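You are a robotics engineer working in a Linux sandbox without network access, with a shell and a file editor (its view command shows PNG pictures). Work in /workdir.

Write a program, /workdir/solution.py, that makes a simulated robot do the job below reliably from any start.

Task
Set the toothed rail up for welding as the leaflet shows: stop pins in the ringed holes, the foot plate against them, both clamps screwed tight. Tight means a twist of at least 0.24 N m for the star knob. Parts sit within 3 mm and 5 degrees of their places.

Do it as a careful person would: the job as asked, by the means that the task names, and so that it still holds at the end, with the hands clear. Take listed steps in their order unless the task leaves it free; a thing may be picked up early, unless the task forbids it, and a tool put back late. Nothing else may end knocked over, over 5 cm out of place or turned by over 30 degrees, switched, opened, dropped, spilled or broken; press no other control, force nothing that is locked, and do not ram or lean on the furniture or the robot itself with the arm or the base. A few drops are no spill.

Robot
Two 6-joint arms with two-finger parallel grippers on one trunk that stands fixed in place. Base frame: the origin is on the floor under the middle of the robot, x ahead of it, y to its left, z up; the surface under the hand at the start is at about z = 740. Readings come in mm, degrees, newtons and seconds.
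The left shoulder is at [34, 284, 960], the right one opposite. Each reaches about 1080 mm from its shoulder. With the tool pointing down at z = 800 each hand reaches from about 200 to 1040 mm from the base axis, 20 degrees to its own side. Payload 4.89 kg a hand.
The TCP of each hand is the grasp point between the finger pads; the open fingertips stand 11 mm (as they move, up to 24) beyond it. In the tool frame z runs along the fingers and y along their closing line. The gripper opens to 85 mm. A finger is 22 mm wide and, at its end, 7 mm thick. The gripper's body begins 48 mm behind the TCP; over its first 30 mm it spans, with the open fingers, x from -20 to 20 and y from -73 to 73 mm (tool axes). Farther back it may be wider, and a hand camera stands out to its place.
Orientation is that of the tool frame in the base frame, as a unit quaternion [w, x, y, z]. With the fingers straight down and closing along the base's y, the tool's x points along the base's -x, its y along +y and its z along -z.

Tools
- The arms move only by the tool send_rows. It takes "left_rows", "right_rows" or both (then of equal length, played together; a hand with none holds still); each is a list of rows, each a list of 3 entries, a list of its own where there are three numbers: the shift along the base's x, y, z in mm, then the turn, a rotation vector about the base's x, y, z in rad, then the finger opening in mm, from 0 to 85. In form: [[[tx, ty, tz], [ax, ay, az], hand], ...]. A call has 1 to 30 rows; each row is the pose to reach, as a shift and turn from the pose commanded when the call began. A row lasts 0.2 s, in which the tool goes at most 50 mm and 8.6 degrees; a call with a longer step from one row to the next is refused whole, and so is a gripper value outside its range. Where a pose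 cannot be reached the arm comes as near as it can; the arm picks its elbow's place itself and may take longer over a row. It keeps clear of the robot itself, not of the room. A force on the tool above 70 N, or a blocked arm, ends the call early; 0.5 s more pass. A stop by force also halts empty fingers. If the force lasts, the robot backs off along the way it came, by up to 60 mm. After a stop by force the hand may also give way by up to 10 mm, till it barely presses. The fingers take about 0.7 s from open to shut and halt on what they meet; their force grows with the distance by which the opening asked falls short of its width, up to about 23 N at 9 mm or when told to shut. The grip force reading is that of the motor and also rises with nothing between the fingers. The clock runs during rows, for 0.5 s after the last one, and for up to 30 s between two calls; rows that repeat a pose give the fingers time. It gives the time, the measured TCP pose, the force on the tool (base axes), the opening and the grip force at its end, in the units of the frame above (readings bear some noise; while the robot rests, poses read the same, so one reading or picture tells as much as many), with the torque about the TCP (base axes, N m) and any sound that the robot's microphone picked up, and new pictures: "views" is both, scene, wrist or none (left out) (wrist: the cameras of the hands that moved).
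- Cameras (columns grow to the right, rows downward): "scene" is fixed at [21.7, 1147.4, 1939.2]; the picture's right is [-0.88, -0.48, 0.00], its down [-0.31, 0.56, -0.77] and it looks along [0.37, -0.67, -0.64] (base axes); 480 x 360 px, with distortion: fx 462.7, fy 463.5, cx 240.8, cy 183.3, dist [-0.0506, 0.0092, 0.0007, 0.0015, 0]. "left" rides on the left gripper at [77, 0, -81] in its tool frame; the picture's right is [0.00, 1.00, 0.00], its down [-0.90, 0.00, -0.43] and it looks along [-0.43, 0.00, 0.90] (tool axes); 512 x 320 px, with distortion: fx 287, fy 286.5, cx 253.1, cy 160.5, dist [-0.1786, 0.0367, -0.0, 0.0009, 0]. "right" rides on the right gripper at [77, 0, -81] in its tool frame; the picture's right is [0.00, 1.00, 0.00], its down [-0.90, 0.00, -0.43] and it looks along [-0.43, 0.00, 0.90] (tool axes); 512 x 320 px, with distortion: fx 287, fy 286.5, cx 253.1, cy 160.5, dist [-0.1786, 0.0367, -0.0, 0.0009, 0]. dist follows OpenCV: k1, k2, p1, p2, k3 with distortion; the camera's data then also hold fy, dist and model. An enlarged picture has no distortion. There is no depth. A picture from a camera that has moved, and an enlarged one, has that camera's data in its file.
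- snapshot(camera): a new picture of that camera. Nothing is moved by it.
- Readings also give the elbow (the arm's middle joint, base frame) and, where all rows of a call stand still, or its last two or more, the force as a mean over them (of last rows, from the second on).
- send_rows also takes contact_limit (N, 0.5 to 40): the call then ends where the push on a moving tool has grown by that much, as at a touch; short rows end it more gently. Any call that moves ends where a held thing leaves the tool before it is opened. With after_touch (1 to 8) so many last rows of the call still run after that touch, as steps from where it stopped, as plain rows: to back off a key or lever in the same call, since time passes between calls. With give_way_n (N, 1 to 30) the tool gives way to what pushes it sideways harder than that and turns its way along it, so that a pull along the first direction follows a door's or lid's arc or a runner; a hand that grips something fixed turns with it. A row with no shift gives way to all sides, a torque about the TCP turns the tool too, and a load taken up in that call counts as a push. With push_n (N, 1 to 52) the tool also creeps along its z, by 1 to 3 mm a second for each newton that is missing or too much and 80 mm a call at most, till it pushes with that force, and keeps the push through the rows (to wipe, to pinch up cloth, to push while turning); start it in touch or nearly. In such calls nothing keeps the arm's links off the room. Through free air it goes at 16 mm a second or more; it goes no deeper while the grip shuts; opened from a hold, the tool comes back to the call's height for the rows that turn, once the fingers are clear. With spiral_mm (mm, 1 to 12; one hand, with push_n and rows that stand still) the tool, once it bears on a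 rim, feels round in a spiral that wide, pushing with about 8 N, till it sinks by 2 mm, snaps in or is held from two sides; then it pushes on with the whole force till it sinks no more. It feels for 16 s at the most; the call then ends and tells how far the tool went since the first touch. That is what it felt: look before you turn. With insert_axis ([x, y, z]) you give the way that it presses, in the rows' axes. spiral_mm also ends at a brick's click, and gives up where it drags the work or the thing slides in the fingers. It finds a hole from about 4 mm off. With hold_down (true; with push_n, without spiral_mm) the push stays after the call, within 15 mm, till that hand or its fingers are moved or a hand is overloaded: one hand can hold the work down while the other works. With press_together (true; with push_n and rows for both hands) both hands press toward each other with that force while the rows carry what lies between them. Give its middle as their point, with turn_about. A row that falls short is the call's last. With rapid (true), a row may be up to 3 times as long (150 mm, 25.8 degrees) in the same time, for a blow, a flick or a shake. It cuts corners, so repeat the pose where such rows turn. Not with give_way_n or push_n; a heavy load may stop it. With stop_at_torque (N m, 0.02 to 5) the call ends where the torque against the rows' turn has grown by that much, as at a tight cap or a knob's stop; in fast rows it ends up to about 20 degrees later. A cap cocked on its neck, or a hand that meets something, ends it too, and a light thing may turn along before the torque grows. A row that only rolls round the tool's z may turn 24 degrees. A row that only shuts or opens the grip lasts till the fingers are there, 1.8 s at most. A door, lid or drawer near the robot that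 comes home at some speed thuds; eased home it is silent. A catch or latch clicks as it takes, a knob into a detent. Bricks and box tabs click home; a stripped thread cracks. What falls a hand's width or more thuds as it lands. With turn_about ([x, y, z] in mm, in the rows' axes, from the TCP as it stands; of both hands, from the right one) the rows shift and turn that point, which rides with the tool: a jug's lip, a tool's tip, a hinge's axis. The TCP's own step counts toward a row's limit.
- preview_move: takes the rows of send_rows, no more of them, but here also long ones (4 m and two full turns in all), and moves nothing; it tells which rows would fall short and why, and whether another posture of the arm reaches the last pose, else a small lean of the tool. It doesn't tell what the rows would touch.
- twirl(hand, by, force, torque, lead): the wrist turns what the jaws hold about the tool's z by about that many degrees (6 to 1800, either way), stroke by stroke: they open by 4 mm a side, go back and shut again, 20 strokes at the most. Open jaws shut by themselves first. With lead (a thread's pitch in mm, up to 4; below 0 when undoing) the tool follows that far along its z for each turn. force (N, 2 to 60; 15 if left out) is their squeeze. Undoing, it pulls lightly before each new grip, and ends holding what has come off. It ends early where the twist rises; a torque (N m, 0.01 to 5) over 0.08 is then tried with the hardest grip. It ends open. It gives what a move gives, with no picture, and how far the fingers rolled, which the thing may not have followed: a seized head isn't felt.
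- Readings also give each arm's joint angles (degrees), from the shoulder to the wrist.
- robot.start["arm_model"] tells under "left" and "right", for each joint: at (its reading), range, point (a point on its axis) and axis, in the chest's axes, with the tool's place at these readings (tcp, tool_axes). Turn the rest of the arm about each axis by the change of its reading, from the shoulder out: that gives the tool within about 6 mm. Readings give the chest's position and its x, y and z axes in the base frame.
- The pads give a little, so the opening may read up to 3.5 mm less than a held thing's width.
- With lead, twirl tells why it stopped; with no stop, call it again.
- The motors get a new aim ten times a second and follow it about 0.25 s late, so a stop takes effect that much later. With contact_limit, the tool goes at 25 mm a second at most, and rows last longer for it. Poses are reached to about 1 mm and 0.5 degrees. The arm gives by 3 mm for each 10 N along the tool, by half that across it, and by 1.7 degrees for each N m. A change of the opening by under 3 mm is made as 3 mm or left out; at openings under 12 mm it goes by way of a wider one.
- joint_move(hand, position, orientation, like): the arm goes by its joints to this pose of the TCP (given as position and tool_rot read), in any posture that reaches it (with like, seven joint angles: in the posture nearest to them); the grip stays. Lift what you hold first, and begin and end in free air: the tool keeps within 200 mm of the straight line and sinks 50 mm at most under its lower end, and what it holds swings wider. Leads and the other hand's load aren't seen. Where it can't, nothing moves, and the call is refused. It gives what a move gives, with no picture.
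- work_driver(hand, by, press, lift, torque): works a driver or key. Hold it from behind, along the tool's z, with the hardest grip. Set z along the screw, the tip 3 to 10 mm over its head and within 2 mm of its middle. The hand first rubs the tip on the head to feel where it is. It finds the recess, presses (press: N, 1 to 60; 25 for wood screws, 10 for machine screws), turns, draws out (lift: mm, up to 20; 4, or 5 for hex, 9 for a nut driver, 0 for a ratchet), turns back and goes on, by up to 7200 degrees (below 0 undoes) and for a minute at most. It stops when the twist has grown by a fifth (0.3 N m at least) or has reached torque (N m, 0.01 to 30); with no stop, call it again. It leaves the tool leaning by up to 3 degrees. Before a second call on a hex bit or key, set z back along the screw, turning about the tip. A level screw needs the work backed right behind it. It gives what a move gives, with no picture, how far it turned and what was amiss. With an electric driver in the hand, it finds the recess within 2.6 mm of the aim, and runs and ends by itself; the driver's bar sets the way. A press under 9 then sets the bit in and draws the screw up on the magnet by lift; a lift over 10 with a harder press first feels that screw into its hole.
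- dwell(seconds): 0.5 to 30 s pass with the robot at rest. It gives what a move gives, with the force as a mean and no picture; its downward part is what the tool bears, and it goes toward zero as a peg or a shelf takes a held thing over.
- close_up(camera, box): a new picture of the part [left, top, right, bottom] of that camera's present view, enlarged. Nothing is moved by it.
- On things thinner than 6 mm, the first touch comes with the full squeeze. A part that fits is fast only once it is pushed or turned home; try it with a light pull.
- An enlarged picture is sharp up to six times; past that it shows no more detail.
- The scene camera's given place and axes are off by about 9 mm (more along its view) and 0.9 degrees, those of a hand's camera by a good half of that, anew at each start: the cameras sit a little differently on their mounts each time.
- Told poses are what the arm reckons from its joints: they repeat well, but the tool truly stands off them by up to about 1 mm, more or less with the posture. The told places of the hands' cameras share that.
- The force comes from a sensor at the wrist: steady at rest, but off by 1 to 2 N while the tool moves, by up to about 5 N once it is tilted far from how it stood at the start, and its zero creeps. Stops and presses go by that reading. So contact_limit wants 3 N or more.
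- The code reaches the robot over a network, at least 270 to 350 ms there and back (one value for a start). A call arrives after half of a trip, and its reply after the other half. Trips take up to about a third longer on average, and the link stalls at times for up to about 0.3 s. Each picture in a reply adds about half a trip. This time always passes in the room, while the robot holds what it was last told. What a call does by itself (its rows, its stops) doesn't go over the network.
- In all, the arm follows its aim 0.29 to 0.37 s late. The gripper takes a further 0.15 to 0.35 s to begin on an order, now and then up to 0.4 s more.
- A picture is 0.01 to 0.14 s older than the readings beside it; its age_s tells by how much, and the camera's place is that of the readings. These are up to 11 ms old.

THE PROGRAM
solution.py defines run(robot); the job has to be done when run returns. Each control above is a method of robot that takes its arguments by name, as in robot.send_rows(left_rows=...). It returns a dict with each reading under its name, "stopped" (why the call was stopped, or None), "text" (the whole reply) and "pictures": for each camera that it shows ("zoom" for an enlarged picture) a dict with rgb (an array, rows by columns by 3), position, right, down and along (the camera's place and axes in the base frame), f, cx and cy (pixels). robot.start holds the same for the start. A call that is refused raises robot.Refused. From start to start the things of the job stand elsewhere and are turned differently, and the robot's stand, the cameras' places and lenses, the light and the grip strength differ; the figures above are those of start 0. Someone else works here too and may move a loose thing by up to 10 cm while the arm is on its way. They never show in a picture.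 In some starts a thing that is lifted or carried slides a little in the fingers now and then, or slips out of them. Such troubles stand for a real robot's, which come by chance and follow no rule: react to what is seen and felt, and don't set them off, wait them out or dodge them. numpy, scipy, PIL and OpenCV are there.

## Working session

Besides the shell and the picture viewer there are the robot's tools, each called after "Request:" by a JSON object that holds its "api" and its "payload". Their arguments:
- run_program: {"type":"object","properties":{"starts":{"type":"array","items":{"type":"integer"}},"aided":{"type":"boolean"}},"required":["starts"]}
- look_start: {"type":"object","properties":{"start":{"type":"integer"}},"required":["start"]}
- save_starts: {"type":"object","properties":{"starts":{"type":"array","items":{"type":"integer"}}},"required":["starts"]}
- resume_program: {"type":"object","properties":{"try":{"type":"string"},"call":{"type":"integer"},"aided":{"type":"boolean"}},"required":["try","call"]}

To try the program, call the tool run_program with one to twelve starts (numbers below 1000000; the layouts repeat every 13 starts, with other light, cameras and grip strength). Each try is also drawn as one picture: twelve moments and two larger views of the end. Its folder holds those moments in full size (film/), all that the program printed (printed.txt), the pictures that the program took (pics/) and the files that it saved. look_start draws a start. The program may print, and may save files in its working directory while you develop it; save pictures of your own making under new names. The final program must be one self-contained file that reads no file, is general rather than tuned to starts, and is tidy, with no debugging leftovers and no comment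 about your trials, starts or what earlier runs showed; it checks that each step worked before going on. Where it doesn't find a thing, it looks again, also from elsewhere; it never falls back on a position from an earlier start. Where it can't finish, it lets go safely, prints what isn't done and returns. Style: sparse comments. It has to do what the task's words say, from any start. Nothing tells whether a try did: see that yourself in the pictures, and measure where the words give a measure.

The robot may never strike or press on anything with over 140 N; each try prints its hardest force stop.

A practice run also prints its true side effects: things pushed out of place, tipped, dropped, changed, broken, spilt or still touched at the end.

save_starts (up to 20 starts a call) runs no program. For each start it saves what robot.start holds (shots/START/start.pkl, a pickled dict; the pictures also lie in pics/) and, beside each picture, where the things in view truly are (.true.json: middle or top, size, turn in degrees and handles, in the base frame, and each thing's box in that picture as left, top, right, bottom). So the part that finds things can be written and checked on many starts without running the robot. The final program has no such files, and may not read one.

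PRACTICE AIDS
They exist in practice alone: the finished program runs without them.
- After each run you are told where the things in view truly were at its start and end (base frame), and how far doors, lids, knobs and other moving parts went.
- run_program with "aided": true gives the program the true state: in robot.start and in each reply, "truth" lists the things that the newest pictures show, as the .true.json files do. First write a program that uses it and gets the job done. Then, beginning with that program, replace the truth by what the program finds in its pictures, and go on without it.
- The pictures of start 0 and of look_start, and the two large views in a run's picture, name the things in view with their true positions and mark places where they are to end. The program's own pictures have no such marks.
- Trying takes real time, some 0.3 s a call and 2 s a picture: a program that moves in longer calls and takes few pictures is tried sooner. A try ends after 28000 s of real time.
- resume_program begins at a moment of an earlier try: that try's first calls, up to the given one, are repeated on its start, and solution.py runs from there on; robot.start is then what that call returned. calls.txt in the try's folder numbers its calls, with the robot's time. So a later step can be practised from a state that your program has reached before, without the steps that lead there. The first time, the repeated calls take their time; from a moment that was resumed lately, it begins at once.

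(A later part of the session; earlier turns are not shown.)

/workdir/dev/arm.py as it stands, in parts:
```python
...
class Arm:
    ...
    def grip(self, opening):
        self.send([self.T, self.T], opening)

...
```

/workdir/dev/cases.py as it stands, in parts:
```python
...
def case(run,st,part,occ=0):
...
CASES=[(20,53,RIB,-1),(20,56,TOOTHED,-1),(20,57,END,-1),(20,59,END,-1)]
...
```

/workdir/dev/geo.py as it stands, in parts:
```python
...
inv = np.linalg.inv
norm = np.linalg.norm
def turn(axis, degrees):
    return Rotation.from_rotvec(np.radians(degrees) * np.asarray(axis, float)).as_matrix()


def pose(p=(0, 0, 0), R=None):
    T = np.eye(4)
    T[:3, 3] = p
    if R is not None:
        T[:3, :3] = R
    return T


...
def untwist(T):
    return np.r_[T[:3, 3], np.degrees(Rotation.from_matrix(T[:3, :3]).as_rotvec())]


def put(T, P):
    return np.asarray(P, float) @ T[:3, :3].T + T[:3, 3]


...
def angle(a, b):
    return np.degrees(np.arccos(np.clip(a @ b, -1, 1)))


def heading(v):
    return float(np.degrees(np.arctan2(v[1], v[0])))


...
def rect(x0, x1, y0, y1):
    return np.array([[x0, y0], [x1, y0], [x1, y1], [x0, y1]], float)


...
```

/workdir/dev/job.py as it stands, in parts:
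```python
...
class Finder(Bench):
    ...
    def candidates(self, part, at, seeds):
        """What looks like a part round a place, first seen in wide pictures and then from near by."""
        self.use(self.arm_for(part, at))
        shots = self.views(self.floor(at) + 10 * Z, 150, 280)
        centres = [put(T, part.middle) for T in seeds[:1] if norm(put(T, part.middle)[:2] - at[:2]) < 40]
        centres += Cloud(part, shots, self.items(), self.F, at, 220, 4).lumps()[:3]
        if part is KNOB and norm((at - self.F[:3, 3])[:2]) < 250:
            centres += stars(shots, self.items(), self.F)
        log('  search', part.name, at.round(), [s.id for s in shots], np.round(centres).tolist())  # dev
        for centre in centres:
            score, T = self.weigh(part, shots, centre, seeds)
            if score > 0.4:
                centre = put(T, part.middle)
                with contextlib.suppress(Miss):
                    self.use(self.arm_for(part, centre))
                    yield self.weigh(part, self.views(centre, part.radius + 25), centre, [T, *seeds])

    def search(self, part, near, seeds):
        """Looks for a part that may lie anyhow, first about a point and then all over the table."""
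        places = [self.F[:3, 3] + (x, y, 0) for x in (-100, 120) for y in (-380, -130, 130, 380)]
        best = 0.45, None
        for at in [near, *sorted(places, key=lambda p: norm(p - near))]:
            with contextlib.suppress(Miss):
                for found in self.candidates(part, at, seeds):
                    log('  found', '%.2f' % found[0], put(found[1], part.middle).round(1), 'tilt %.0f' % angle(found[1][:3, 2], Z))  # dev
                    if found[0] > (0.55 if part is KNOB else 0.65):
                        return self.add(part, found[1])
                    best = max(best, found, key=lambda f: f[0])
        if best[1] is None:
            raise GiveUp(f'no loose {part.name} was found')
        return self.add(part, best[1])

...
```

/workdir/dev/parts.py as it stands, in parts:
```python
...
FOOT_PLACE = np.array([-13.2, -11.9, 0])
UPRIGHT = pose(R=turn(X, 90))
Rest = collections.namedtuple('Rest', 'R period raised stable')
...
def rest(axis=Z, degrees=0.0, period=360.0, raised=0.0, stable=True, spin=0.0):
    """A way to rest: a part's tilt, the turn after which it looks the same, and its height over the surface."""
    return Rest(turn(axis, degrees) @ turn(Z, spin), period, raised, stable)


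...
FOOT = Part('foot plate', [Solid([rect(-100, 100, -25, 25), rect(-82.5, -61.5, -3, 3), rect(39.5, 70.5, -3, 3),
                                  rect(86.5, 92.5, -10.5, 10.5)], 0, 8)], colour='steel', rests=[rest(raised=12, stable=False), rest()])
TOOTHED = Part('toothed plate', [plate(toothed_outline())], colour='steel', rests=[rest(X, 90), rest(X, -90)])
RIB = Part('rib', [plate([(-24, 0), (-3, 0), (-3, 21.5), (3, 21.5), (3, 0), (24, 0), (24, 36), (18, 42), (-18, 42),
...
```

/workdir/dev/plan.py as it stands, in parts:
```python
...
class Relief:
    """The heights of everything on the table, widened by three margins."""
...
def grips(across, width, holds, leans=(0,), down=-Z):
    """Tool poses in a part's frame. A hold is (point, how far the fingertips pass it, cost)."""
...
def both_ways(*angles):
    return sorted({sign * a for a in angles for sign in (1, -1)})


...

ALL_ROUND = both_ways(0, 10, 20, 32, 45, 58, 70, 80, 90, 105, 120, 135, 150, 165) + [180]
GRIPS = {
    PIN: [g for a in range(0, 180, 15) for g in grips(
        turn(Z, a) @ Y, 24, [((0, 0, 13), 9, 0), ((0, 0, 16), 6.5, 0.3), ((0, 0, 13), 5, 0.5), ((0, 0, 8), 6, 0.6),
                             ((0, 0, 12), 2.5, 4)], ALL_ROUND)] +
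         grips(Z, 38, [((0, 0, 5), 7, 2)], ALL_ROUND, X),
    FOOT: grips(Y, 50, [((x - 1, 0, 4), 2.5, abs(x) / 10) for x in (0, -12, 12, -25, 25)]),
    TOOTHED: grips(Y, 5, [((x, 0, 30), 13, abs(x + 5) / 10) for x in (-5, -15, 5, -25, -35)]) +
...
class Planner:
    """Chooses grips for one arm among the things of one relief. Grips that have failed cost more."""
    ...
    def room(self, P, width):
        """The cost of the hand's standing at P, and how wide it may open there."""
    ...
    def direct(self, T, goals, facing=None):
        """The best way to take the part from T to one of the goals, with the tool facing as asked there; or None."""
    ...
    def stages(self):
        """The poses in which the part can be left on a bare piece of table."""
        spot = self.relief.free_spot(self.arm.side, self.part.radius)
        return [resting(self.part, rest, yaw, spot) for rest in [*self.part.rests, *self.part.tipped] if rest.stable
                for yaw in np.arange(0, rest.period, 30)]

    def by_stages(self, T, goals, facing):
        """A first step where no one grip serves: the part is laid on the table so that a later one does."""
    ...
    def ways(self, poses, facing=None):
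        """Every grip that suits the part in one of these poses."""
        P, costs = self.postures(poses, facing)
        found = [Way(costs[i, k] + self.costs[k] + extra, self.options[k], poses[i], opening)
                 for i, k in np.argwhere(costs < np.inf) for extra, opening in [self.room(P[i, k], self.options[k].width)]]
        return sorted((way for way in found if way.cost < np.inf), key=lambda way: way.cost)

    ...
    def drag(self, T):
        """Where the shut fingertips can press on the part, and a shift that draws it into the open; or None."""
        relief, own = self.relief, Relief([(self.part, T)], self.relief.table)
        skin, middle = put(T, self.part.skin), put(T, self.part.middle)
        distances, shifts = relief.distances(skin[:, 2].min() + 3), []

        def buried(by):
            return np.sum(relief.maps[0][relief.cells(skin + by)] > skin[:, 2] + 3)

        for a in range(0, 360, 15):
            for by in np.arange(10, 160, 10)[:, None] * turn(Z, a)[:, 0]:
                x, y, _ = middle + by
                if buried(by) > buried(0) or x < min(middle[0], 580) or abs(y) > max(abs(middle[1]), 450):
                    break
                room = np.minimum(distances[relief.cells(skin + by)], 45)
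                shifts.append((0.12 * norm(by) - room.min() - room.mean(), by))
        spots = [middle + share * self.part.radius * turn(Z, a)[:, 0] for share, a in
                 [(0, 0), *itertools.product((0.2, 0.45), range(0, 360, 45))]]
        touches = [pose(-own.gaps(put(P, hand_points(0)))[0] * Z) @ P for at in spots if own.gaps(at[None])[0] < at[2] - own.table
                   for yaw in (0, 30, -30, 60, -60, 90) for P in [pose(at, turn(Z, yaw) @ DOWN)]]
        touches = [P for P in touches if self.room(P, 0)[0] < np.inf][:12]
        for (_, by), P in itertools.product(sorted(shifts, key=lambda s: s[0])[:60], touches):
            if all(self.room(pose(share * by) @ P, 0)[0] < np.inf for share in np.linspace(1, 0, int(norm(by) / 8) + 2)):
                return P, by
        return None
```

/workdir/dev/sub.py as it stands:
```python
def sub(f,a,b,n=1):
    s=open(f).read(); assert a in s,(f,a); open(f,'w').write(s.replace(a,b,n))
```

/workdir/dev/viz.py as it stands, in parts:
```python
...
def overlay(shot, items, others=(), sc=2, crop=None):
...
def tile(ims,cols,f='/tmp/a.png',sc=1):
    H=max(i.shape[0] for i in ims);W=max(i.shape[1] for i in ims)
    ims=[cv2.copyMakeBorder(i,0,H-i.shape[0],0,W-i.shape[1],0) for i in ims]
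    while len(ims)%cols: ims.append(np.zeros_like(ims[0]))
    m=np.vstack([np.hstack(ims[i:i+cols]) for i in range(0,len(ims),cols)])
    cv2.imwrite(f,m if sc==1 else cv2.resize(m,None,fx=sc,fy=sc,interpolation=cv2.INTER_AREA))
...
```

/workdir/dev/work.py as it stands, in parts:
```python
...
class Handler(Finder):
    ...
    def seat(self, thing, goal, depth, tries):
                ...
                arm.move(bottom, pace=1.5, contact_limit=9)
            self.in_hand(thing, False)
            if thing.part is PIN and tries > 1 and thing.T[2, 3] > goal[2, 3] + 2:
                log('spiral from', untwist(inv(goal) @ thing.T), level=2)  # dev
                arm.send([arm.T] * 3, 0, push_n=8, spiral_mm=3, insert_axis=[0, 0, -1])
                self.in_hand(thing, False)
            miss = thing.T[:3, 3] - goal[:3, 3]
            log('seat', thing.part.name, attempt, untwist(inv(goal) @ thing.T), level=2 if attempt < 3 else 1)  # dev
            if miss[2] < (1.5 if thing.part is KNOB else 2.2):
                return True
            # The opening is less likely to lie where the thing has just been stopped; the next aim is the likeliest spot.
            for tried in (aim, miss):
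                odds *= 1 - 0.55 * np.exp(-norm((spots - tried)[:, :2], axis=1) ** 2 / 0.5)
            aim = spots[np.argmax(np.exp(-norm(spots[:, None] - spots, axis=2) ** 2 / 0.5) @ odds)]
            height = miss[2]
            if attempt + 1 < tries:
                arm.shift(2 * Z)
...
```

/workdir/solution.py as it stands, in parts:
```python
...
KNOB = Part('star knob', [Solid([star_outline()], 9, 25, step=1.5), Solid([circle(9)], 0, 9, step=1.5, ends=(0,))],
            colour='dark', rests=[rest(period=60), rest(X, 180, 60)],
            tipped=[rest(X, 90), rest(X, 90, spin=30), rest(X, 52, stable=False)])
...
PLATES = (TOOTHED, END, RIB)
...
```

```bash
cd /workdir/dev; cat cases.py t16.py d2.py mkd.sh; cat /workdir/runs/028_start69/printed.txt | cut -c1-220 | head -40; echo; cat /workdir/runs/028_start72/printed.txt | cut -c1-220 | head -30
```

```text
from dv import *
from plan import *
from arm import Arm
import re
class R: pass
r=R(); r.start=pickle.load(open('/workdir/shots/0/start.pkl','rb'))
L,Rr=Arm(r,'left'),Arm(r,'right')
def case(run,st,part,occ=0):
    lines=open(f'{rundir(run,st)}/trace.txt').read().split('\n')
    idx=[i for i,l in enumerate(lines) if l.startswith('  found') and float(l.split()[1])>0.6]
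    i=idx[occ]; l=lines[i-1]
    tw=np.array(re.search(r'\[([^\]]*)\]',l).group(1).split(),float); ids=eval(l[l.rindex('['):])
    d=pickle.load(open(f'{rundir(run,st)}/s{ids[-1]:03d}.pkl','rb'))
    things=[(PARTS[k[0]],k[1]) for k in d['things']]
    F=things[0][1]; T=twist(tw)
    c=put(T,part.middle); on=np.all(np.abs(put(inv(F),c)[:2])<(150,100))
    T=grounded(part,T,F[2,3]-(0 if on else 36.6))
    foot=F@pose(FOOT_PLACE+(0,0,8))
    goals={END:[foot@pose((89.5,0,0),turn(Z,a)) for a in (90,-90)],RIB:[foot@pose((-47,0,0),turn(Z,a)) for a in (90,-90)],TOOTHED:[foot]}[part]
    return part,T,things,F,goals,[load(run,k,st) for k in ids]
CASES=[(20,53,RIB,-1),(20,56,TOOTHED,-1),(20,57,END,-1),(20,59,END,-1)]
if __name__=='__main__':
    ims=[]
    for c in CASES:
        part,T,things,F,goals,shots=case(*c)
        rel=Relief(things,F[2,3]-36.6)
        print(c[1],part.name,put(T,part.middle),[(a.name,[(round(w.cost,1),untwist(w.grip.G).round().tolist(),w.grip.width) for w in Planner(a,part,rel).ways([T])][:3]) for a in (L,Rr)])
        ims+=[cv2.resize(overlay(s,[(part,T)],sc=1),(400,250)) for s in shots[:3]]
    tile(ims,3)
from cases import *
import time
for c in CASES:
    part,T,things,F,goals,shots=case(*c)
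    rel=Relief(things,F[2,3]-36.6); pl=[Planner(a,part,rel) for a in (L,Rr)]
    t=time.time()
    print(c[1],part.name,put(T,part.middle),'ways',[len(p.ways([T])) for p in pl],'goal ways',[len(p.ways(goals)) for p in pl])
    print(' ho',[h and [(p.arm.name,untwist(p.grip.G).round()) for p in h] for h in [pl[0].hand_over(pl[1],T,goals,None),pl[1].hand_over(pl[0],T,goals,None)]],time.time()-t)
    print(' aside',[h and (h.cost,untwist(h.grip.G).round()) for p in pl for h in [p.direct(T,p.stages())]],time.time()-t)
    print(' drag',[h and (h[0][:3,3],heading(h[0][:,0]),h[1]) for p in pl for h in [p.drag(T)]],time.time()-t)
from work import *  # dev
_VICTIMS = eval("VICTIMS")
_carry = Handler.carry
_rng = [None]
def _drop_carry(self, thing, T):
    arm = self.active
    if _rng[0] is None:
        _rng[0] = np.random.default_rng(int(arm.wide.rgb.sum()) % 100000)
    rng = _rng[0]
    p = _VICTIMS.get(thing.part, 0)
    if rng.random() < p:
        _VICTIMS[thing.part] = 0
        play = arm.play
        def cut(poses, opening=None, **o):
            if len(poses) < 6 or norm(poses[-1][:2, 3] - poses[0][:2, 3]) < 30:
                return play(poses, opening, **o)
            k = rng.integers(0, len(poses))
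            poses = poses[:k + 3][:30]
            arm.send(poses, ([0] * k + [thing.width + 8] * 3)[:len(poses)])
            return False
        arm.play = cut
        self.travel(arm, T @ thing.G, held=thing)
        arm.play = play
        arm.grip(thing.width + 8)
        arm.grip(0)
        print('DROP', thing.part.name)
        self.in_hand(thing)
    return _carry(self, thing, T)
Handler.carry = _drop_carry
# usage: mkd.sh '{RIB: 1}' [--noscrew]
cd /workdir/dev; sh mk.sh $2; grep -v "^from work" d2.py | sed "s/eval(\"VICTIMS\")/$1/" >> /workdir/solution.py
DROP stop pin
  LOST it slipped out of the fingers [568.  44. 814.] from [ 745. -188.  758.] 27
stop pin 1: it slipped out of the fingers; trying again.
  search stop pin [568.  44. 814.] [28, 29, 30, 31] [[568.0, 44.0, 781.0], [575.0, 99.0, 754.0], [566.0, 46.0, 778.0], [617.0, -4.0, 778.0]]
  found 0.81 [577.  103.9 751.6] tilt 90
DRAG stop pin [576.99 103.9  787.96] [ -0. -10.   0.]
stop pin 1: it had to be drawn into the open first; trying again.
  search stop pin [577.  94. 752.] [38, 39, 40, 41] [[577.0, 87.0, 750.0], [616.0, -2.0, 778.0], [567.0, 45.0, 778.0]]
  found 0.90 [575.5  93.8 751.6] tilt 90
plan stop pin True right 2.5 [ -7.66 -13.27  13.   -90.73 -52.38 -90.73] 24 (36, 32)
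plan stop pin True left 2.5 [  0.     0.    28.33 173.87 -46.59   0.  ] 24 (36, 36)
take stop pin off [ 0.04  0.1   0.11  0.01  0.02 -0.02] q 0.70 50
DROP foot plate
  LOST it slipped out of the fingers [576. -59. 851.] from [464. 258. 755.] 83
foot plate: it slipped out of the fingers; trying again.
  search foot plate [576. -59. 851.] [84, 85, 86, 87] [[580.0, -69.0, 780.0], [576.0, -13.0, 790.0], [382.0, -59.0, 806.0]]
  found 0.99 [579.2 -15.9 794.3] tilt 35
DRAG foot plate [579.24 -15.87 833.44] [ 0. 10.  0.]
foot plate: it had to be drawn into the open first; trying again.
  search foot plate [579.  -6. 794.] [94, 95, 96, 97] [[574.0, -10.0, 790.0], [385.0, -6.0, 806.0]]
  found 1.01 [577.3 -11.6 793.1] tilt 32
DRAG foot plate [577.29 -11.57 831.38] [2.59 9.66 0.  ]
foot plate: it had to be drawn into the open first; trying again.
  search foot plate [580.  -2. 793.] [104, 105, 106, 107] [[574.0, -9.0, 790.0], [385.0, -3.0, 806.0]]
  found 1.00 [577.4 -10.9 792.9] tilt 31
DRAG foot plate [577.41 -10.94 831.16] [2.59 9.66 0.  ]
foot plate: it had to be drawn into the open first; trying again.
  search foot plate [580.  -1. 793.] [114, 115, 116, 117] [[574.0, -5.0, 790.0], [385.0, -2.0, 806.0]]
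  found 1.00 [577.   -7.2 792.6] tilt 30
DRAG foot plate [577.04  -7.22 830.52] [2.59 9.66 0.  ]
foot plate: it had to be drawn into the open first; trying again.
  search foot plate [580.   2. 793.] [124, 125, 126, 127] [[576.0, 2.0, 790.0], [385.0, 2.0, 806.0]]
  found 1.02 [577.6  -2.6 792. ] tilt 29
DRAG foot plate [577.56  -2.56 828.78] [5.   8.66 0.  ]
foot plate: it had to be drawn into the open first; trying again.
  search foot plate [583.   6. 792.] [134, 135, 136, 137] [[577.0, 3.0, 790.0], [387.0, 5.0, 810.0]]
  found 1.03 [577.9  -1.7 792.1] tilt 28
DRAG foot plate [577.93  -1.67 828.89] [5.   8.66 0.  ]
foot plate: it had to be drawn into the open first; trying again.
  search foot plate [583.   7. 792.] [144, 145, 146, 147] [[577.0, 3.0, 790.0], [388.0, 6.0, 810.0]]

DROP stop pin
  LOST it slipped out of the fingers [572.  15. 815.] from [ 619. -308.  759.] 27
stop pin 1: it slipped out of the fingers; trying again.
  search stop pin [572.  15. 815.] [28, 29, 30, 31] [[568.0, 45.0, 782.0], [588.0, 1.0, 786.0], [566.0, 46.0, 778.0], [627.0, -99.0, 778.0]]
  found 0.87 [583.3  -0.8 788.6] tilt 90
plan stop pin True right 5.9 [  -4.24  -15.83   23.24 -105.79  -81.18  -58.64] 24 (36, 36)
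DROP foot plate
  LOST it slipped out of the fingers [564.  -7. 852.] from [509. 205. 756.] 76
foot plate: it slipped out of the fingers; trying again.
  search foot plate [564.  -7. 852.] [77, 78, 79, 80] [[573.0, 124.0, 770.0], [373.0, -8.0, 798.0]]
  found 0.95 [575.4 135.8 777.3] tilt 19
foot plate: there is no way to take it as it lies; trying again.
  search foot plate [575. 136. 777.] [85, 86, 87, 88] [[573.0, 136.0, 766.0], [384.0, 128.0, 790.0], [442.0, -25.0, 762.0]]
  found 0.97 [575.5 135.9 777. ] tilt 19
foot plate: there is no way to take it as it lies; trying again.
  search foot plate [576. 136. 777.] [93, 94, 95, 96] [[573.0, 136.0, 766.0], [384.0, 126.0, 790.0], [443.0, -24.0, 762.0]]
  found 0.96 [575.5 135.9 776.9] tilt 19
foot plate: there is no way to take it as it lies; trying again.
  search foot plate [576. 136. 777.] [101, 102, 103, 104] [[573.0, 137.0, 766.0], [384.0, 129.0, 786.0], [442.0, -26.0, 759.0]]
  found 0.97 [575.4 136.  777.2] tilt 20
foot plate: there is no way to take it as it lies; trying again.
  search foot plate [575. 136. 777.] [109, 110, 111, 112] [[573.0, 136.0, 766.0], [384.0, 129.0, 786.0], [442.0, -25.0, 762.0]]
  found 0.97 [575.5 135.8 776.9] tilt 19
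foot plate: there is no way to take it as it lies; trying again.
  search foot plate [575. 136. 777.] [117, 118, 119, 120] [[573.0, 136.0, 766.0], [384.0, 128.0, 790.0], [442.0, -26.0, 762.0]]
  found 0.97 [575.5 135.8 776.7] tilt 19
foot plate: there is no way to take it as it lies; trying again.
  search foot plate [576. 136. 777.] [125, 126, 127, 128] [[573.0, 136.0, 766.0], [384.0, 128.0, 786.0], [443.0, -26.0, 762.0]]
  found 0.96 [575.5 135.8 777. ] tilt 19
foot plate: there is no way to take it as it lies; trying again.
```

```bash
cd /workdir/dev; sed -i 's/TOOTHED:\[foot\]}/TOOTHED:[foot],FOOT:[F@pose(FOOT_PLACE+(1.2,-1.2,0))]}/' cases.py
cat > t19.py <<'E'
from cases import *
ims=[]
for c in [(28,69,FOOT,1),(28,72,FOOT,1)]:
    part,T,things,F,goals,shots=case(*c)
    print(untwist(T), untwist(inv(F)@T), [angle(T[:3,k],Z) for k in range(3)])
    ims+=[cv2.resize(overlay(s,[(part,T)],sc=1),(450,280)) for s in shots[:3]]
tile(ims,3)
E
python3 t19.py
```

```text
[ 575.71   98.68  751.85   28.92  112.05 -113.74] [-179.21  -17.32  -24.37  -47.57   80.66  -50.59] [np.float64(117.02255618799826), np.float64(152.97406200903404), np.float64(89.60394895855362)]
[575.45 134.5  773.49 -15.06 -15.27 -86.06] [-214.69  -17.07   -3.13    0.1   -19.46    2.81] [np.float64(70.54145878838564), np.float64(90.37302832770986), np.float64(19.462406875176008)]
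```

View /tmp/a.png

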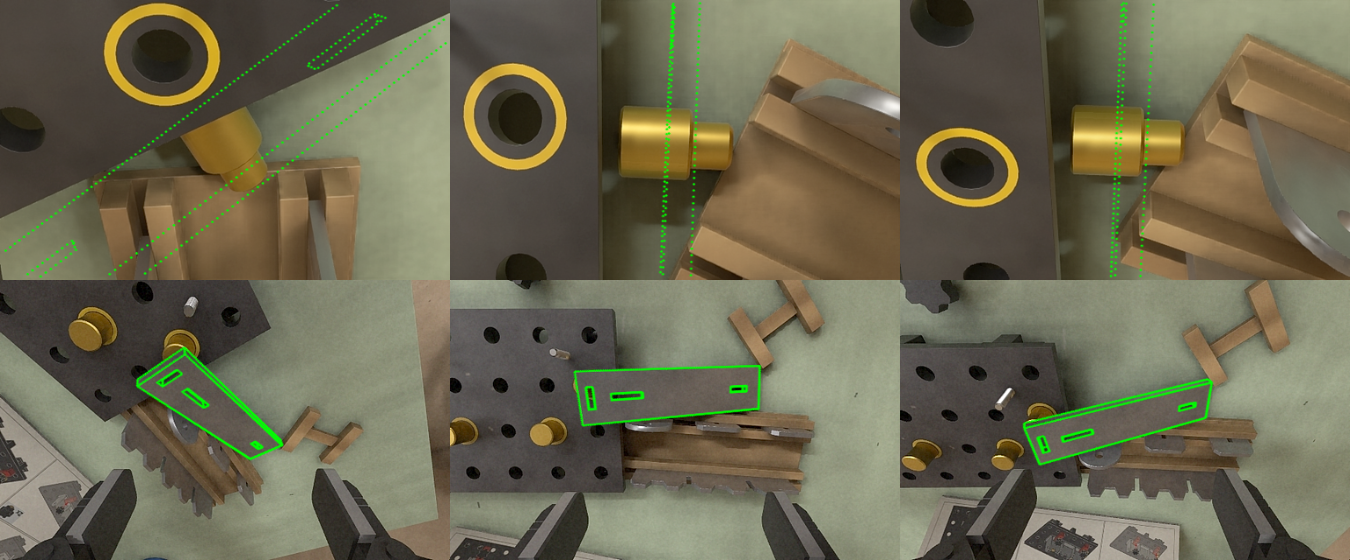

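```bash
cd /workdir/dev; cat > t19.py <<'E'
from cases import *
import plan
GRIPS[FOOT]=grips(Y,50,[((x-1,0,4),d,abs(x)/10+(2.5-d)/2) for x in (0,-12,12,-25,25,-40,40,-55,55) for d in (2.5,0,8)],both_ways(0,15,30))+grips(Z,8,[((x,-15,4),3,3) for x in (0,-15,15)],both_ways(0),Y)+grips(Z,8,[((x,15,4),3,3) for x in (0,-15,15)],both_ways(0),-Y)
ims=[]
for c in [(28,69,FOOT,2),(28,69,FOOT,5),(28,72,FOOT,1)]:
    part,T,things,F,goals,shots=case(*c)
    print(untwist(T), untwist(inv(F)@T), [angle(T[:3,k],Z) for k in range(3)])
    ims+=[cv2.resize(overlay(s,[(part,T)],sc=1),(450,280)) for s in shots[:3]]
    rel=Relief(things,F[2,3]-36.6); pl=[Planner(a,part,rel) for a in (L,Rr)]
    for p in pl: print([(round(w.cost,1),w.grip.G[:3,3].round().tolist(),w.grip.G[:3,2].round(1).tolist(),w.grip.width) for w in p.ways([T])][:6])
tile(ims[:6],3)
E
python3 t19.py
```

```text
[ 577.04  -15.25  791.    -24.29   32.07 -102.04] [-65.28 -15.99  14.78 -34.68   4.79 -15.25] [np.float64(89.99332141227072), np.float64(124.89972504167531), np.float64(34.899725871176706)]
[(np.float64(6.5), [15.0, -37.0, 4.0], [0.0, 1.0, 0.0], 8), (np.float64(6.5), [15.0, -37.0, 4.0], [0.0, 1.0, 0.0], 8), (np.float64(7.4), [0.0, -37.0, 4.0], [0.0, 1.0, 0.0], 8), (np.float64(7.4), [0.0, -37.0, 4.0], [0.0, 1.0, 0.0], 8)]
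[(np.float64(6.5), [15.0, -37.0, 4.0], [0.0, 1.0, 0.0], 8), (np.float64(6.5), [15.0, -37.0, 4.0], [0.0, 1.0, 0.0], 8), (np.float64(7.4), [0.0, -37.0, 4.0], [0.0, 1.0, 0.0], 8), (np.float64(7.4), [0.0, -37.0, 4.0], [0.0, 1.0, 0.0], 8)]
[ 578.8    -8.17  796.1    81.94 -138.04  -36.86] [-72.36 -14.23  19.88 145.95 -37.22  -9.78] [np.float64(89.8654757949864), np.float64(60.01911555266018), np.float64(150.01875070409335)]
[(np.float64(9.0), [15.0, 37.0, 4.0], [0.0, -1.0, 0.0], 8), (np.float64(9.1), [15.0, 37.0, 4.0], [0.0, -1.0, 0.0], 8)]
[(np.float64(9.0), [15.0, 37.0, 4.0], [0.0, -1.0, 0.0], 8), (np.float64(9.1), [15.0, 37.0, 4.0], [0.0, -1.0, 0.0], 8)]
[575.45 134.5  773.49 -15.06 -15.27 -86.06] [-214.69  -17.07   -3.13    0.1   -19.46    2.81] [np.float64(70.54145878838564), np.float64(90.37302832770986), np.float64(19.462406875176008)]
[]
[]
```

View /tmp/a.png

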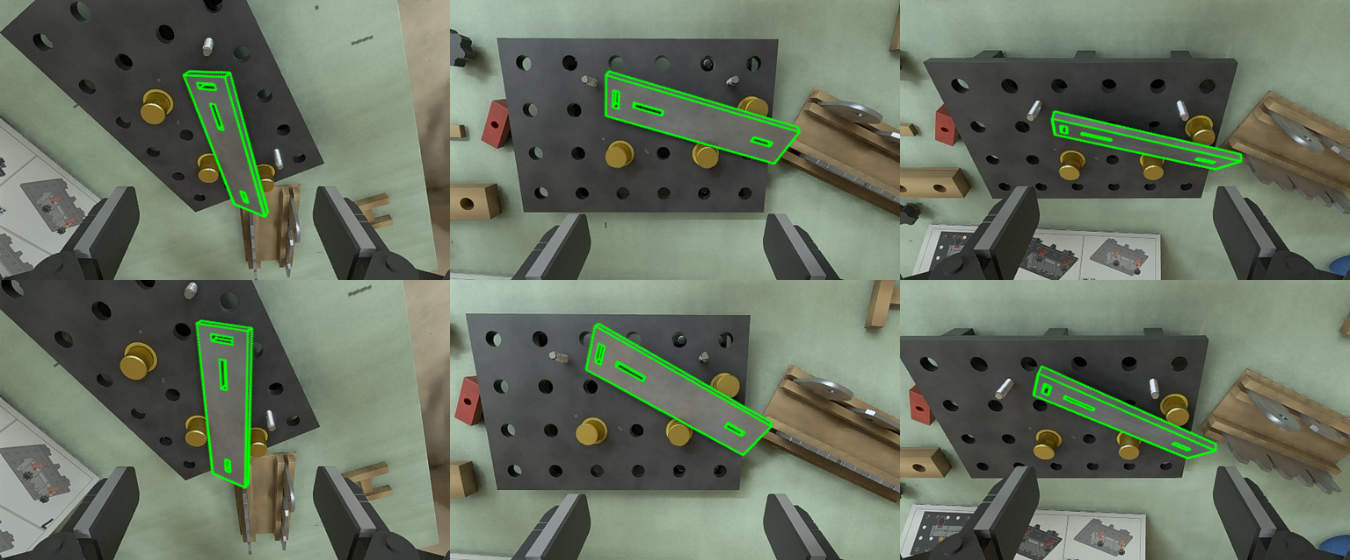

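```bash
cd /workdir/runs; for d in 0*_start*; do if ! grep -q "^DROP" $d/printed.txt 2>/dev/null; then grep -H "slipped out of the fingers; trying" $d/printed.txt 2>/dev/null| cut -c1-90; fi; done; ls -d 0*_start* | sed 's/_start.*//' | uniq -c | tr '\n' ' '
```

```text
026_start60/printed.txt:stop pin 1: it slipped out of the fingers; trying again.
026_start62/printed.txt:clamp 1: it slipped out of the fingers; trying again.
      1 002       1 003       1 004       1 005       1 006       2 007       1 008      12 009       1 010       1 011       1 012       1 013       6 014       1 015       3 016      12 017       8 018       4 019       6 020       1 021       1 022       1 023       1 024       1 025       8 026       5 027       6 028 
```

```bash
cd /workdir/runs; for d in 009_* 014_* 016_* 017_* 018_* 019_* 026_*; do echo "$d: $(grep -i -h "slip\|LOST\|gone\|dropped" $d/printed.txt | head -2 | cut -c1-100 | tr '\n' '|')"; done | grep -v ": $"; grep -l "left the\|leaves the\|held" 0*/calls.txt | wc -l
```

```text
016_start32: LOST stop pin it has been moved [ 669.3  -196.36  758.42] 36.0 25|The stop pin is looked for again: it slipped out.|
017_start36: The rib is looked for again: it slipped out.|  LOST [642. 142. 823.] from [678. 275. 766.] 103|
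017_start40:   LOST [ 761. -159.  758.] from [ 761. -159.  758.] 25|
017_start42:   LOST [ 671. -361.  759.] from [ 671. -361.  759.] 25|
017_start43:   LOST [662. 204. 778.] from [662. 204. 776.] 82|
017_start44:   LOST [841. 348. 805.] from [841. 348. 776.] 71|
018_start46: The foot plate is looked for again: it slipped out.|  LOST [567. -22. 831.] from [508. 206. 755.] 59|
018_start47: lost it has been moved|
018_start49: lost it has been moved|
019_start53:   LOST it slipped out of the fingers [581. -57. 894.] from [651. 248. 781.] 74|end plate: it slipped out of the fingers; trying again.|
019_start54:   LOST it slipped out of the fingers [688.  71. 869.] from [741. 377. 776.] 65|toothed plate: it slipped out of the fingers; trying again.|
019_start55:   LOST it has been moved [ 670. -362.  758.] from [ 670. -362.  758.] 25|  LOST it slipped out of the fingers [632.   3. 879.] from [643. 275. 767.] 93|
019_start56:   LOST it slipped out of the fingers [ 581. -157.  894.] from [569. 154. 782.] 74|end plate: it slipped out of the fingers; trying again.|
026_start60:   LOST it slipped out of the fingers [740.  15. 815.] from [ 839. -165.  759.] 27|stop pin 1: it slipped out of the fingers; trying again.|
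026_start61:   LOST it does not go in [587.  22. 820.] from [ 477. -377.  753.] 179|
026_start62:   LOST it has been moved [ 607. -246.  759.] from [ 607. -246.  759.] 25|  LOST it does not go in [581. -60. 842.] from [727. 185. 776.] 91|
026_start63:   LOST it has been moved [ 715. -504.  758.] from [ 715. -504.  758.] 45|
026_start64:   LOST it does not go in [ 687. -130.  819.] from [ 545. -340.  753.] 181|
026_start65:   LOST it has been moved [ 581. -475.  752.] from [ 581. -475.  752.] 59|
026_start67:   LOST it has been moved [ 733. -174.  757.] from [ 733. -174.  757.] 25|
0
```

```bash
cd /workdir/dev; python3 - <<'E'
from sub import sub
sub('plan.py',"x < min(middle[0], 580) or","x < min(middle[0], 490) or")
sub('plan.py',"shifts.append((0.12 * norm(by) - room.min() - room.mean(), by))","shifts.append((0.12 * norm(by) + 0.1 * max(580 - x, 0) - room.min() - room.mean(), by))")
sub('plan.py',"FOOT: grips(Y, 50, [((x - 1, 0, 4), 2.5, abs(x) / 10) for x in (0, -12, 12, -25, 25)]),","FOOT: grips(Y, 50, [((x - 1, 0, 4), depth, abs(x) / 10 + 2.5 - depth) for x in (0, -12, 12, -25, 25) for depth in (2.5, 0)]),")
E
cat > t19.py <<'E'
from cases import *
for c in [(28,69,FOOT,2),(28,69,FOOT,5),(28,72,FOOT,1)]+CASES:
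    part,T,things,F,goals,shots=case(*c)
    rel=Relief(things,F[2,3]-36.6); pl=[Planner(a,part,rel) for a in (L,Rr)]
    print(c[1],part.name,put(T,part.middle),len(pl[0].ways([T])),' drag',[h and (h[0][:3,3],heading(h[0][:,0]),h[1]) for p in pl[:1] for h in [p.drag(T)]])
E
python3 t19.py
```

```text
69 foot plate [579.24 -15.87 794.28] 0  drag [(array([579.24, -15.87, 833.44]), 180.0, array([ 0., 10.,  0.]))]
69 foot plate [577.04  -7.22 792.64] 0  drag [(array([577.04,  -7.22, 830.03]), 180.0, array([2.59, 9.66, 0.  ]))]
72 foot plate [575.41 135.83 777.26] 0  drag [(array([575.41, 135.83, 809.27]), 180.0, array([-9.66,  2.59,  0.  ]))]
53 rib [623.25 200.91 761.08] 12  drag [(array([623.25, 200.91, 806.52]), 180.0, array([-56.57,  56.57,   0.  ]))]
56 toothed plate [617.43 143.53 773.41] 0  drag [(array([617.43, 143.53, 801.38]), 180.0, array([84.85, 84.85,  0.  ]))]
57 end plate [ 796.15 -180.43  755.34] 6  drag [None]
59 end plate [649.69 -40.98 778.92] 0  drag [(array([649.69, -40.98, 805.86]), 180.0, array([60.,  0.,  0.]))]
```

```bash
cd /workdir/dev; python3 - <<'E'
from sub import sub
sub('plan.py',"""ALL_ROUND = both_ways""",'''def corner_grips(roll):
    """Grips on the outermost edges of a foot plate that leans on something."""
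    R, (c, s) = turn(X, -roll), np.abs(turn(Z, roll)[:2, 0])
    return grips(R @ Y, 50 * c + 8 * s, [((x, 0, 4), 25 * s + 4 * c - 2, 3 + abs(x) / 10) for x in (0, -14, 14, -28, 28)], down=R @ -Z)


ROLLS = both_ways(12, 22, 32, 42)
ALL_ROUND = both_ways''')
sub('plan.py',"for x in (0, -12, 12, -25, 25) for depth in (2.5, 0)]),","for x in (0, -12, 12, -25, 25) for depth in (2.5, 0)]) +\n          [g for roll in ROLLS for g in corner_grips(roll)],")
sub('plan.py',"ROLLS = both_ways(12, 22, 32, 42)\n","")
sub('parts.py',"UPRIGHT = ","ROLLS = (-42, -32, -22, -12, 12, 22, 32, 42)\nUPRIGHT = ")
sub('parts.py',"rect(86.5, 92.5, -10.5, 10.5)], 0, 8)], colour='steel', rests=[rest(raised=12, stable=False), rest()])","rect(86.5, 92.5, -10.5, 10.5)], 0, 8)], colour='steel',\n            rests=[rest(raised=12, stable=False), rest()], tipped=[rest(X, roll) for roll in ROLLS])")
E
cat > t19.py <<'E'
from cases import *
import time
for c in [(28,69,FOOT,2),(28,69,FOOT,5),(28,72,FOOT,1)]:
    part,T,things,F,goals,shots=case(*c)
    rel=Relief(things,F[2,3]-36.6); pl=[Planner(a,part,rel) for a in (L,Rr)]
    t=time.time()
    print(c[1],part.name,put(T,part.middle),len(pl[0].ways([T])),pl[0].direct(T,goals) is not None, pl[0].by_stages(T,goals,None) is not None,time.time()-t)
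    print(' aside',[h and (h.cost,untwist(h.grip.G).round(),h.grip.width,untwist(h.goal).round()) for p in pl for h in [p.direct(T,p.stages())]],time.time()-t)
    for dx in (-10,-20): print(len(pl[0].ways([pose((dx,0,0))@T])))
E
python3 t19.py
```

```text
69 foot plate [579.24 -15.87 794.28] 4 False False 2.8659298419952393
 aside [(np.float64(4.5187024557407245), array([  14.,   -4.,   10., -148.,    0.,   -0.]), np.float64(46.64175892168694), array([775., 492., 753.,  -0., -50., 173.])), (np.float64(4.5187024557407245), array([  14.,   -4.,   10., -148.,    0.,   -0.]), np.float64(46.64175892168694), array([ 790., -488.,  753.,   -0.,  -50.,  173.]))] 2.9193553924560547
4
6
69 foot plate [577.04  -7.22 792.64] 0 False False 2.767793893814087
 aside [None, None] 2.7986600399017334
0
0
72 foot plate [575.41 135.83 777.26] 0 False False 2.8077707290649414
 aside [None, None] 2.9364731311798096
18
52
```

```bash
cd /workdir/dev; python3 - <<'E'
from sub import sub
sub('job.py',"            if score > 0.4:\n","            if score > (0.3 if part is KNOB else 0.4):\n")
sub('job.py',"best = 0.45, None","best = 0.3 if part is KNOB else 0.45, None")
sub('job.py',"(0.55 if part is KNOB else 0.65)","(0.5 if part is KNOB else 0.65)")
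sub('work.py',"if miss[2] < (1.5 if thing.part is KNOB else 2.2):","if miss[2] < (1.5 if thing.part is KNOB else 3.5 if thing.part in PLATES else 2.2):")
E
sh mkd.sh '{KNOB: 0.8, PIN: 0.3, FOOT: 0.5, CLAMP: 0.5}'; grep -n "^SCREW" ../solution.py
```

```text
1989 /workdir/solution.py
16:SCREW = True
```

Request:
{"api": "run_program", "payload": {"starts": [69,72,73], "aided": true}}

```text
start 69: the program ran to its end; ended at 931 s after 574 calls; force stops 0; side effects: none; picture: runs/029_start69/film.png
truly, at the start (base frame, mm): stop pin middle [745.0, -188.0, 759.0], turned 61.0 degrees; stop pin middle [737.0, -252.0, 759.0], turned 137.0 degrees; stop pin middle [584.0, -458.0, 759.0], turned 86.0 degrees; slotted foot plate middle [464.0, 259.0, 756.0], turned -93.0 degrees; toothed plate middle [662.0, 204.0, 776.0], turned -115.0 degrees; notched rib middle [638.0, 304.0, 767.0], turned -115.0 degrees; notched rib middle [604.0, 229.0, 767.0], turned -115.0 degrees; round-topped end plate middle [569.0, 155.0, 781.0], turned -115.0 degrees; strap clamp middle [586.0, -262.0, 747.0], turned -121.0 degrees; strap clamp middle [571.0, -398.0, 750.0], turned -92.0 degrees; star knob middle [499.0, -295.0, 752.0], turned 92.0 degrees; star knob middle [756.0, -403.0, 752.0], turned -8.0 degrees; plate rest middle [465.0, 261.0, 746.0], turned -93.0 degrees; plate holder middle [633.0, 216.0, 751.0], turned -115.0 degrees; batten middle [593.0, -369.0, 744.0], turned -92.0 degrees; pin block middle [688.0, -370.0, 751.0], turned -90.0 degrees
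truly, at the end (base frame, mm): stop pin middle [568.0, 45.0, 782.0], turned 88.0 degrees; stop pin middle [618.0, -5.0, 782.0], turned 137.0 degrees; stop pin middle [618.0, -105.0, 782.0], turned 86.0 degrees; slotted foot plate middle [581.0, -67.0, 781.0], turned -90.0 degrees; toothed plate middle [581.0, -60.0, 808.0], turned -90.0 degrees; notched rib middle [581.0, -89.0, 806.0], turned -180.0 degrees; notched rib middle [581.0, -19.0, 806.0], turned -180.0 degrees; round-topped end plate middle [582.0, -156.0, 813.0], turned 180.0 degrees; strap clamp middle [539.0, 20.0, 787.0], turned -90.0 degrees; star knob middle [499.0, -295.0, 752.0], turned 92.0 degrees; star knob middle [756.0, -403.0, 752.0], turned -8.0 degrees; batten middle [593.0, -369.0, 744.0], turned -92.0 degrees; plate rest middle [465.0, 261.0, 746.0], turned -93.0 degrees; pin block middle [688.0, -370.0, 751.0], turned -90.0 degrees; plate holder middle [633.0, 216.0, 751.0], turned -115.0 degrees
DROP stop pin
  LOST it slipped out of the fingers [568.  44. 814.] from [ 745. -188.  758.] 27
stop pin 1: it slipped out of the fingers; trying again.
  search stop pin [568.  44. 814.] [28, 29, 30, 31] [[568.0, 44.0, 781.0], [551.0, 61.0, 781.0], [617.0, -5.0, 777.0], [617.0, -103.0, 777.0]]
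  found 0.87 [550.2  61.7 787.9] tilt 90
plan stop pin True right 5.1 [  -0.    -12.61   28.61 -100.84 -100.84  -41.77] 24 (36, 36)
plan clamp True right 4.4 [  4.     0.    35.43   0.   180.     0.  ] 22 (34, 34)
DROP clamp
  LOST it slipped out of the fingers [ 539. -131.  864.] from [ 572. -398.  749.] 138
clamp 2: it slipped out of the fingers; trying again.
  search clamp [ 539. -131.  864.] [139, 140, 141, 142] [[539.0, -131.0, 786.0]]
  search clamp [ 493. -210.  776.] [143, 144, 145, 146] []
  search clamp [493.  50. 776.] [147, 148, 149, 150] []
  search clamp [ 713. -210.  776.] [151, 152, 153, 154] [[840.0, -189.0, 773.0]]
  found 0.42 [ 847.7 -163.4  773.1] tilt 50
  search clamp [713.  50. 776.] [159, 160, 161, 162] [[851.0, -147.0, 785.0]]
  found 0.41 [ 846.6 -166.4  780.2] tilt 99
  search clamp [ 493. -460.  776.] [167, 168, 169, 170] []
  search clamp [ 713. -460.  776.] [171, 172, 173, 174] []
  search clamp [493. 300. 776.] [175, 176, 177, 178] []
  search clamp [713. 300. 776.] [179, 180, 181, 182] []
Stopped: no loose clamp was found. Not done: clamp 2, checking the rail, star knob 1, tightening knob 1, star knob 2, tightening knob 2, a last look.

start 72: the program ran to its end; ended at 2164 s after 1144 calls; force stops 0; side effects: none; picture: runs/029_start72/film.png
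truly, at the start (base frame, mm): stop pin middle [619.0, -307.0, 759.0], turned -153.0 degrees; stop pin middle [609.0, -469.0, 759.0], turned -54.0 degrees; stop pin middle [579.0, -534.0, 759.0], turned -41.0 degrees; slotted foot plate middle [510.0, 206.0, 756.0], turned -83.0 degrees; toothed plate middle [679.0, 176.0, 776.0], turned -94.0 degrees; notched rib middle [620.0, 261.0, 767.0], turned -94.0 degrees; notched rib middle [615.0, 179.0, 767.0], turned -94.0 degrees; round-topped end plate middle [610.0, 97.0, 781.0], turned -94.0 degrees; strap clamp middle [440.0, -218.0, 747.0], turned -175.0 degrees; strap clamp middle [554.0, -404.0, 750.0], turned -82.0 degrees; star knob middle [823.0, -365.0, 752.0], turned -143.0 degrees; star knob middle [447.0, -28.0, 752.0], turned 30.0 degrees; plate rest middle [509.0, 208.0, 746.0], turned -83.0 degrees; plate holder middle [647.0, 177.0, 751.0], turned -94.0 degrees; batten middle [571.0, -371.0, 744.0], turned -82.0 degrees; pin block middle [688.0, -370.0, 751.0], turned -90.0 degrees
truly, at the end (base frame, mm): stop pin middle [568.0, 46.0, 782.0], turned -54.0 degrees; stop pin middle [618.0, -5.0, 782.0], turned -54.0 degrees; stop pin middle [618.0, -105.0, 782.0], turned -40.0 degrees; slotted foot plate middle [581.0, -66.0, 781.0], turned -90.0 degrees; toothed plate middle [582.0, -60.0, 808.0], turned -90.0 degrees; notched rib middle [582.0, -89.0, 806.0], turned -180.0 degrees; notched rib middle [582.0, -19.0, 806.0], turned -180.0 degrees; round-topped end plate middle [582.0, -156.0, 813.0], turned -180.0 degrees; strap clamp middle [539.0, 20.0, 787.0], turned -90.0 degrees; strap clamp middle [539.0, -130.0, 787.0], turned -90.0 degrees; star knob middle [538.0, 20.0, 809.0], turned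 72.0 degrees; star knob middle [538.0, -130.0, 809.0], turned 3.0 degrees; batten middle [571.0, -371.0, 744.0], turned -82.0 degrees; pin block middle [688.0, -370.0, 751.0], turned -90.0 degrees; plate rest middle [508.0, 213.0, 746.0], turned -81.0 degrees; plate holder middle [647.0, 178.0, 751.0], turned -94.0 degrees

stop pin 1: it slipped out of the fingers; trying again.
  search stop pin [567.  35. 815.] [38, 39, 40, 41] [[568.0, 45.0, 782.0], [631.0, 14.0, 786.0], [567.0, 46.0, 778.0]]
  found 0.88 [636.5  15.2 788.6] tilt 90
plan stop pin True right 5.5 [ -11.59  -11.59   23.24 -130.43  -54.03  -72.3 ] 24 (36, 36)
DROP foot plate
  LOST it slipped out of the fingers [564.  -7. 852.] from [509. 205. 756.] 86
foot plate: it slipped out of the fingers; trying again.
  search foot plate [564.  -7. 852.] [87, 88, 89, 90] [[526.0, 125.0, 766.0], [373.0, -7.0, 798.0]]
  found 0.95 [527.6 137.  768.2] tilt 11
DROP clamp
  LOST it slipped out of the fingers [536.  12. 838.] from [ 440. -218.  746.] 156
clamp 1: it slipped out of the fingers; trying again.
  search clamp [536.  12. 838.] [157, 158, 159, 160] [[539.0, 20.0, 787.0], [528.0, -21.0, 786.0]]
  found 1.01 [528.7 -21.5 786.6] tilt 0
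DROP star knob
  LOST it slipped out of the fingers [591. -53. 871.] from [ 823. -366.  753.] 206
star knob 1: it slipped out of the fingers; trying again.
  search star knob [591. -53. 871.] [210, 211, 212, 213] [[714.0, -112.0, 754.0], [380.0, 45.0, 778.0], [451.0, -22.0, 749.0], [519.0, 21.0, 790.0]]
  found 0.56 [ 714.3 -118.6  757.3] tilt 90
DRAG star knob [ 714.35 -118.63  801.48] [  33.65 -125.57    0.  ]
star knob 1: it had to be drawn into the open first; trying again.
  search star knob [ 748. -244.  757.] [223, 224, 225, 226] [[747.0, -132.0, 754.0], [932.0, -330.0, 834.0], [690.0, -134.0, 790.0]]
  found 0.60 [ 743.7 -133.5  755.1] tilt 52
plan star knob False right 3.3 [  5.41   9.37  34.32 137.97  79.66 -39.56] 35 (47, 47)
tight after 34 0.50
knob top 44.652872476141056
EXAMINE nothing star knob [1094.04 -490.49  752.53] 0.23 250
  search star knob [1094. -490.  753.] [251, 252, 253, 254] [[996.0, -639.0, 862.0]]
  search star knob [ 713. -460.  777.] [255, 256, 257, 258] [[908.0, -370.0, 830.0], [906.0, -547.0, 834.0], [818.0, -674.0, 806.0]]
  search star knob [ 713. -210.  777.] [259, 260, 261, 262] [[905.0, -296.0, 838.0], [668.0, -47.0, 790.0]]
  search star knob [ 493. -460.  777.] [263, 264, 265, 266] [[457.0, -675.0, 802.0]]
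  found 0.01 [ 435.4 -731.2  787.2] tilt 43
  search star knob [713.  50. 777.] [271, 272, 273, 274] [[671.0, -114.0, 790.0]]
  search star knob [ 493. -210.  777.] [275, 276, 277, 278] [[446.0, -30.0, 754.0], [346.0, -44.0, 754.0], [526.0, -192.0, 790.0]]
  found 0.71 [447.4 -27.6 752.5] tilt 0
tight after 35 0.50
knob top 44.65287247614094

start 73: the program ran to its end; ended at 1744 s after 951 calls; force stops 0; side effects: none; picture: runs/029_start73/film.png
truly, at the start (base frame, mm): stop pin middle [837.0, -164.0, 759.0], turned 116.0 degrees; stop pin middle [905.0, -302.0, 759.0], turned -72.0 degrees; stop pin middle [960.0, -374.0, 759.0], turned 72.0 degrees; slotted foot plate middle [631.0, 294.0, 756.0], turned -90.0 degrees; toothed plate middle [818.0, 345.0, 776.0], turned -82.0 degrees; notched rib middle [743.0, 415.0, 767.0], turned -82.0 degrees; notched rib middle [755.0, 334.0, 767.0], turned -82.0 degrees; round-topped end plate middle [767.0, 253.0, 781.0], turned -82.0 degrees; strap clamp middle [615.0, -226.0, 750.0], turned -69.0 degrees; strap clamp middle [637.0, -282.0, 750.0], turned -69.0 degrees; star knob middle [819.0, -99.0, 752.0], turned 25.0 degrees; star knob middle [662.0, -427.0, 752.0], turned 174.0 degrees; plate rest middle [631.0, 297.0, 746.0], turned -90.0 degrees; batten middle [646.0, -247.0, 744.0], turned -69.0 degrees; plate holder middle [787.0, 338.0, 751.0], turned -82.0 degrees; pin block middle [788.0, -270.0, 751.0], turned -90.0 degrees
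truly, at the end (base frame, mm): stop pin middle [668.0, 145.0, 782.0], turned 148.0 degrees; stop pin middle [718.0, -5.0, 782.0], turned 73.0 degrees; slotted foot plate middle [681.0, 34.0, 781.0], turned -90.0 degrees; toothed plate middle [681.0, 40.0, 808.0], turned -90.0 degrees; notched rib middle [681.0, 11.0, 806.0], turned -179.0 degrees; notched rib middle [680.0, 81.0, 806.0], turned -180.0 degrees; round-topped end plate middle [682.0, -56.0, 813.0], turned -180.0 degrees; strap clamp middle [640.0, 120.0, 787.0], turned -90.0 degrees; strap clamp middle [638.0, -30.0, 787.0], turned -90.0 degrees; star knob middle [638.0, 120.0, 809.0], turned -48.0 degrees; star knob middle [638.0, -30.0, 809.0], turned 130.0 degrees; plate rest middle [631.0, 297.0, 746.0], turned -90.0 degrees; batten middle [646.0, -247.0, 744.0], turned -69.0 degrees
DROP stop pin
  LOST it slipped out of the fingers [711.  67. 814.] from [ 837. -166.  758.] 27
stop pin 1: it slipped out of the fingers; trying again.
  search stop pin [711.  67. 814.] [28, 29, 30, 31] [[736.0, 42.0, 785.0], [717.0, 92.0, 777.0], [667.0, 144.0, 777.0]]
  found 0.81 [737.8  38.5 787.8] tilt 90
plan stop pin True right 10.0 [ -16.03   -9.26   23.57 -141.    -37.78  -78.16] 24 (36, 32)
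DROP clamp
  LOST it slipped out of the fingers [631.  -6. 848.] from [ 615. -227.  749.] 128
clamp 1: it slipped out of the fingers; trying again.
  search clamp [631.  -6. 848.] [129, 130, 131, 132] [[621.0, -65.0, 785.0]]
  found 1.05 [620.9 -65.9 782.6] tilt 9
DROP star knob
  LOST it slipped out of the fingers [719.  22. 855.] from [ 819. -101.  752.] 178
star knob 1: it slipped out of the fingers; trying again.
  search star knob [719.  22. 855.] [182, 183, 184, 185] [[782.0, -19.0, 793.0], [720.0, -6.0, 789.0]]
  found 0.49 [778.1 -18.3 793.8] tilt 90
  found 0.19 [712.1  -6.7 785.3] tilt 164
  search star knob [813. 149. 776.] [194, 195, 196, 197] [[792.0, -16.0, 793.0], [746.0, 158.0, 789.0]]
  found 0.52 [778.2 -18.3 793.7] tilt 90
plan star knob False left 4.7 [-11.61   0.    28.61   0.   135.     0.  ] 35 (47, 47)
tight after 35 0.49
knob top 44.79827474102035
tight after 35 0.49
knob top 44.507470211261534
```

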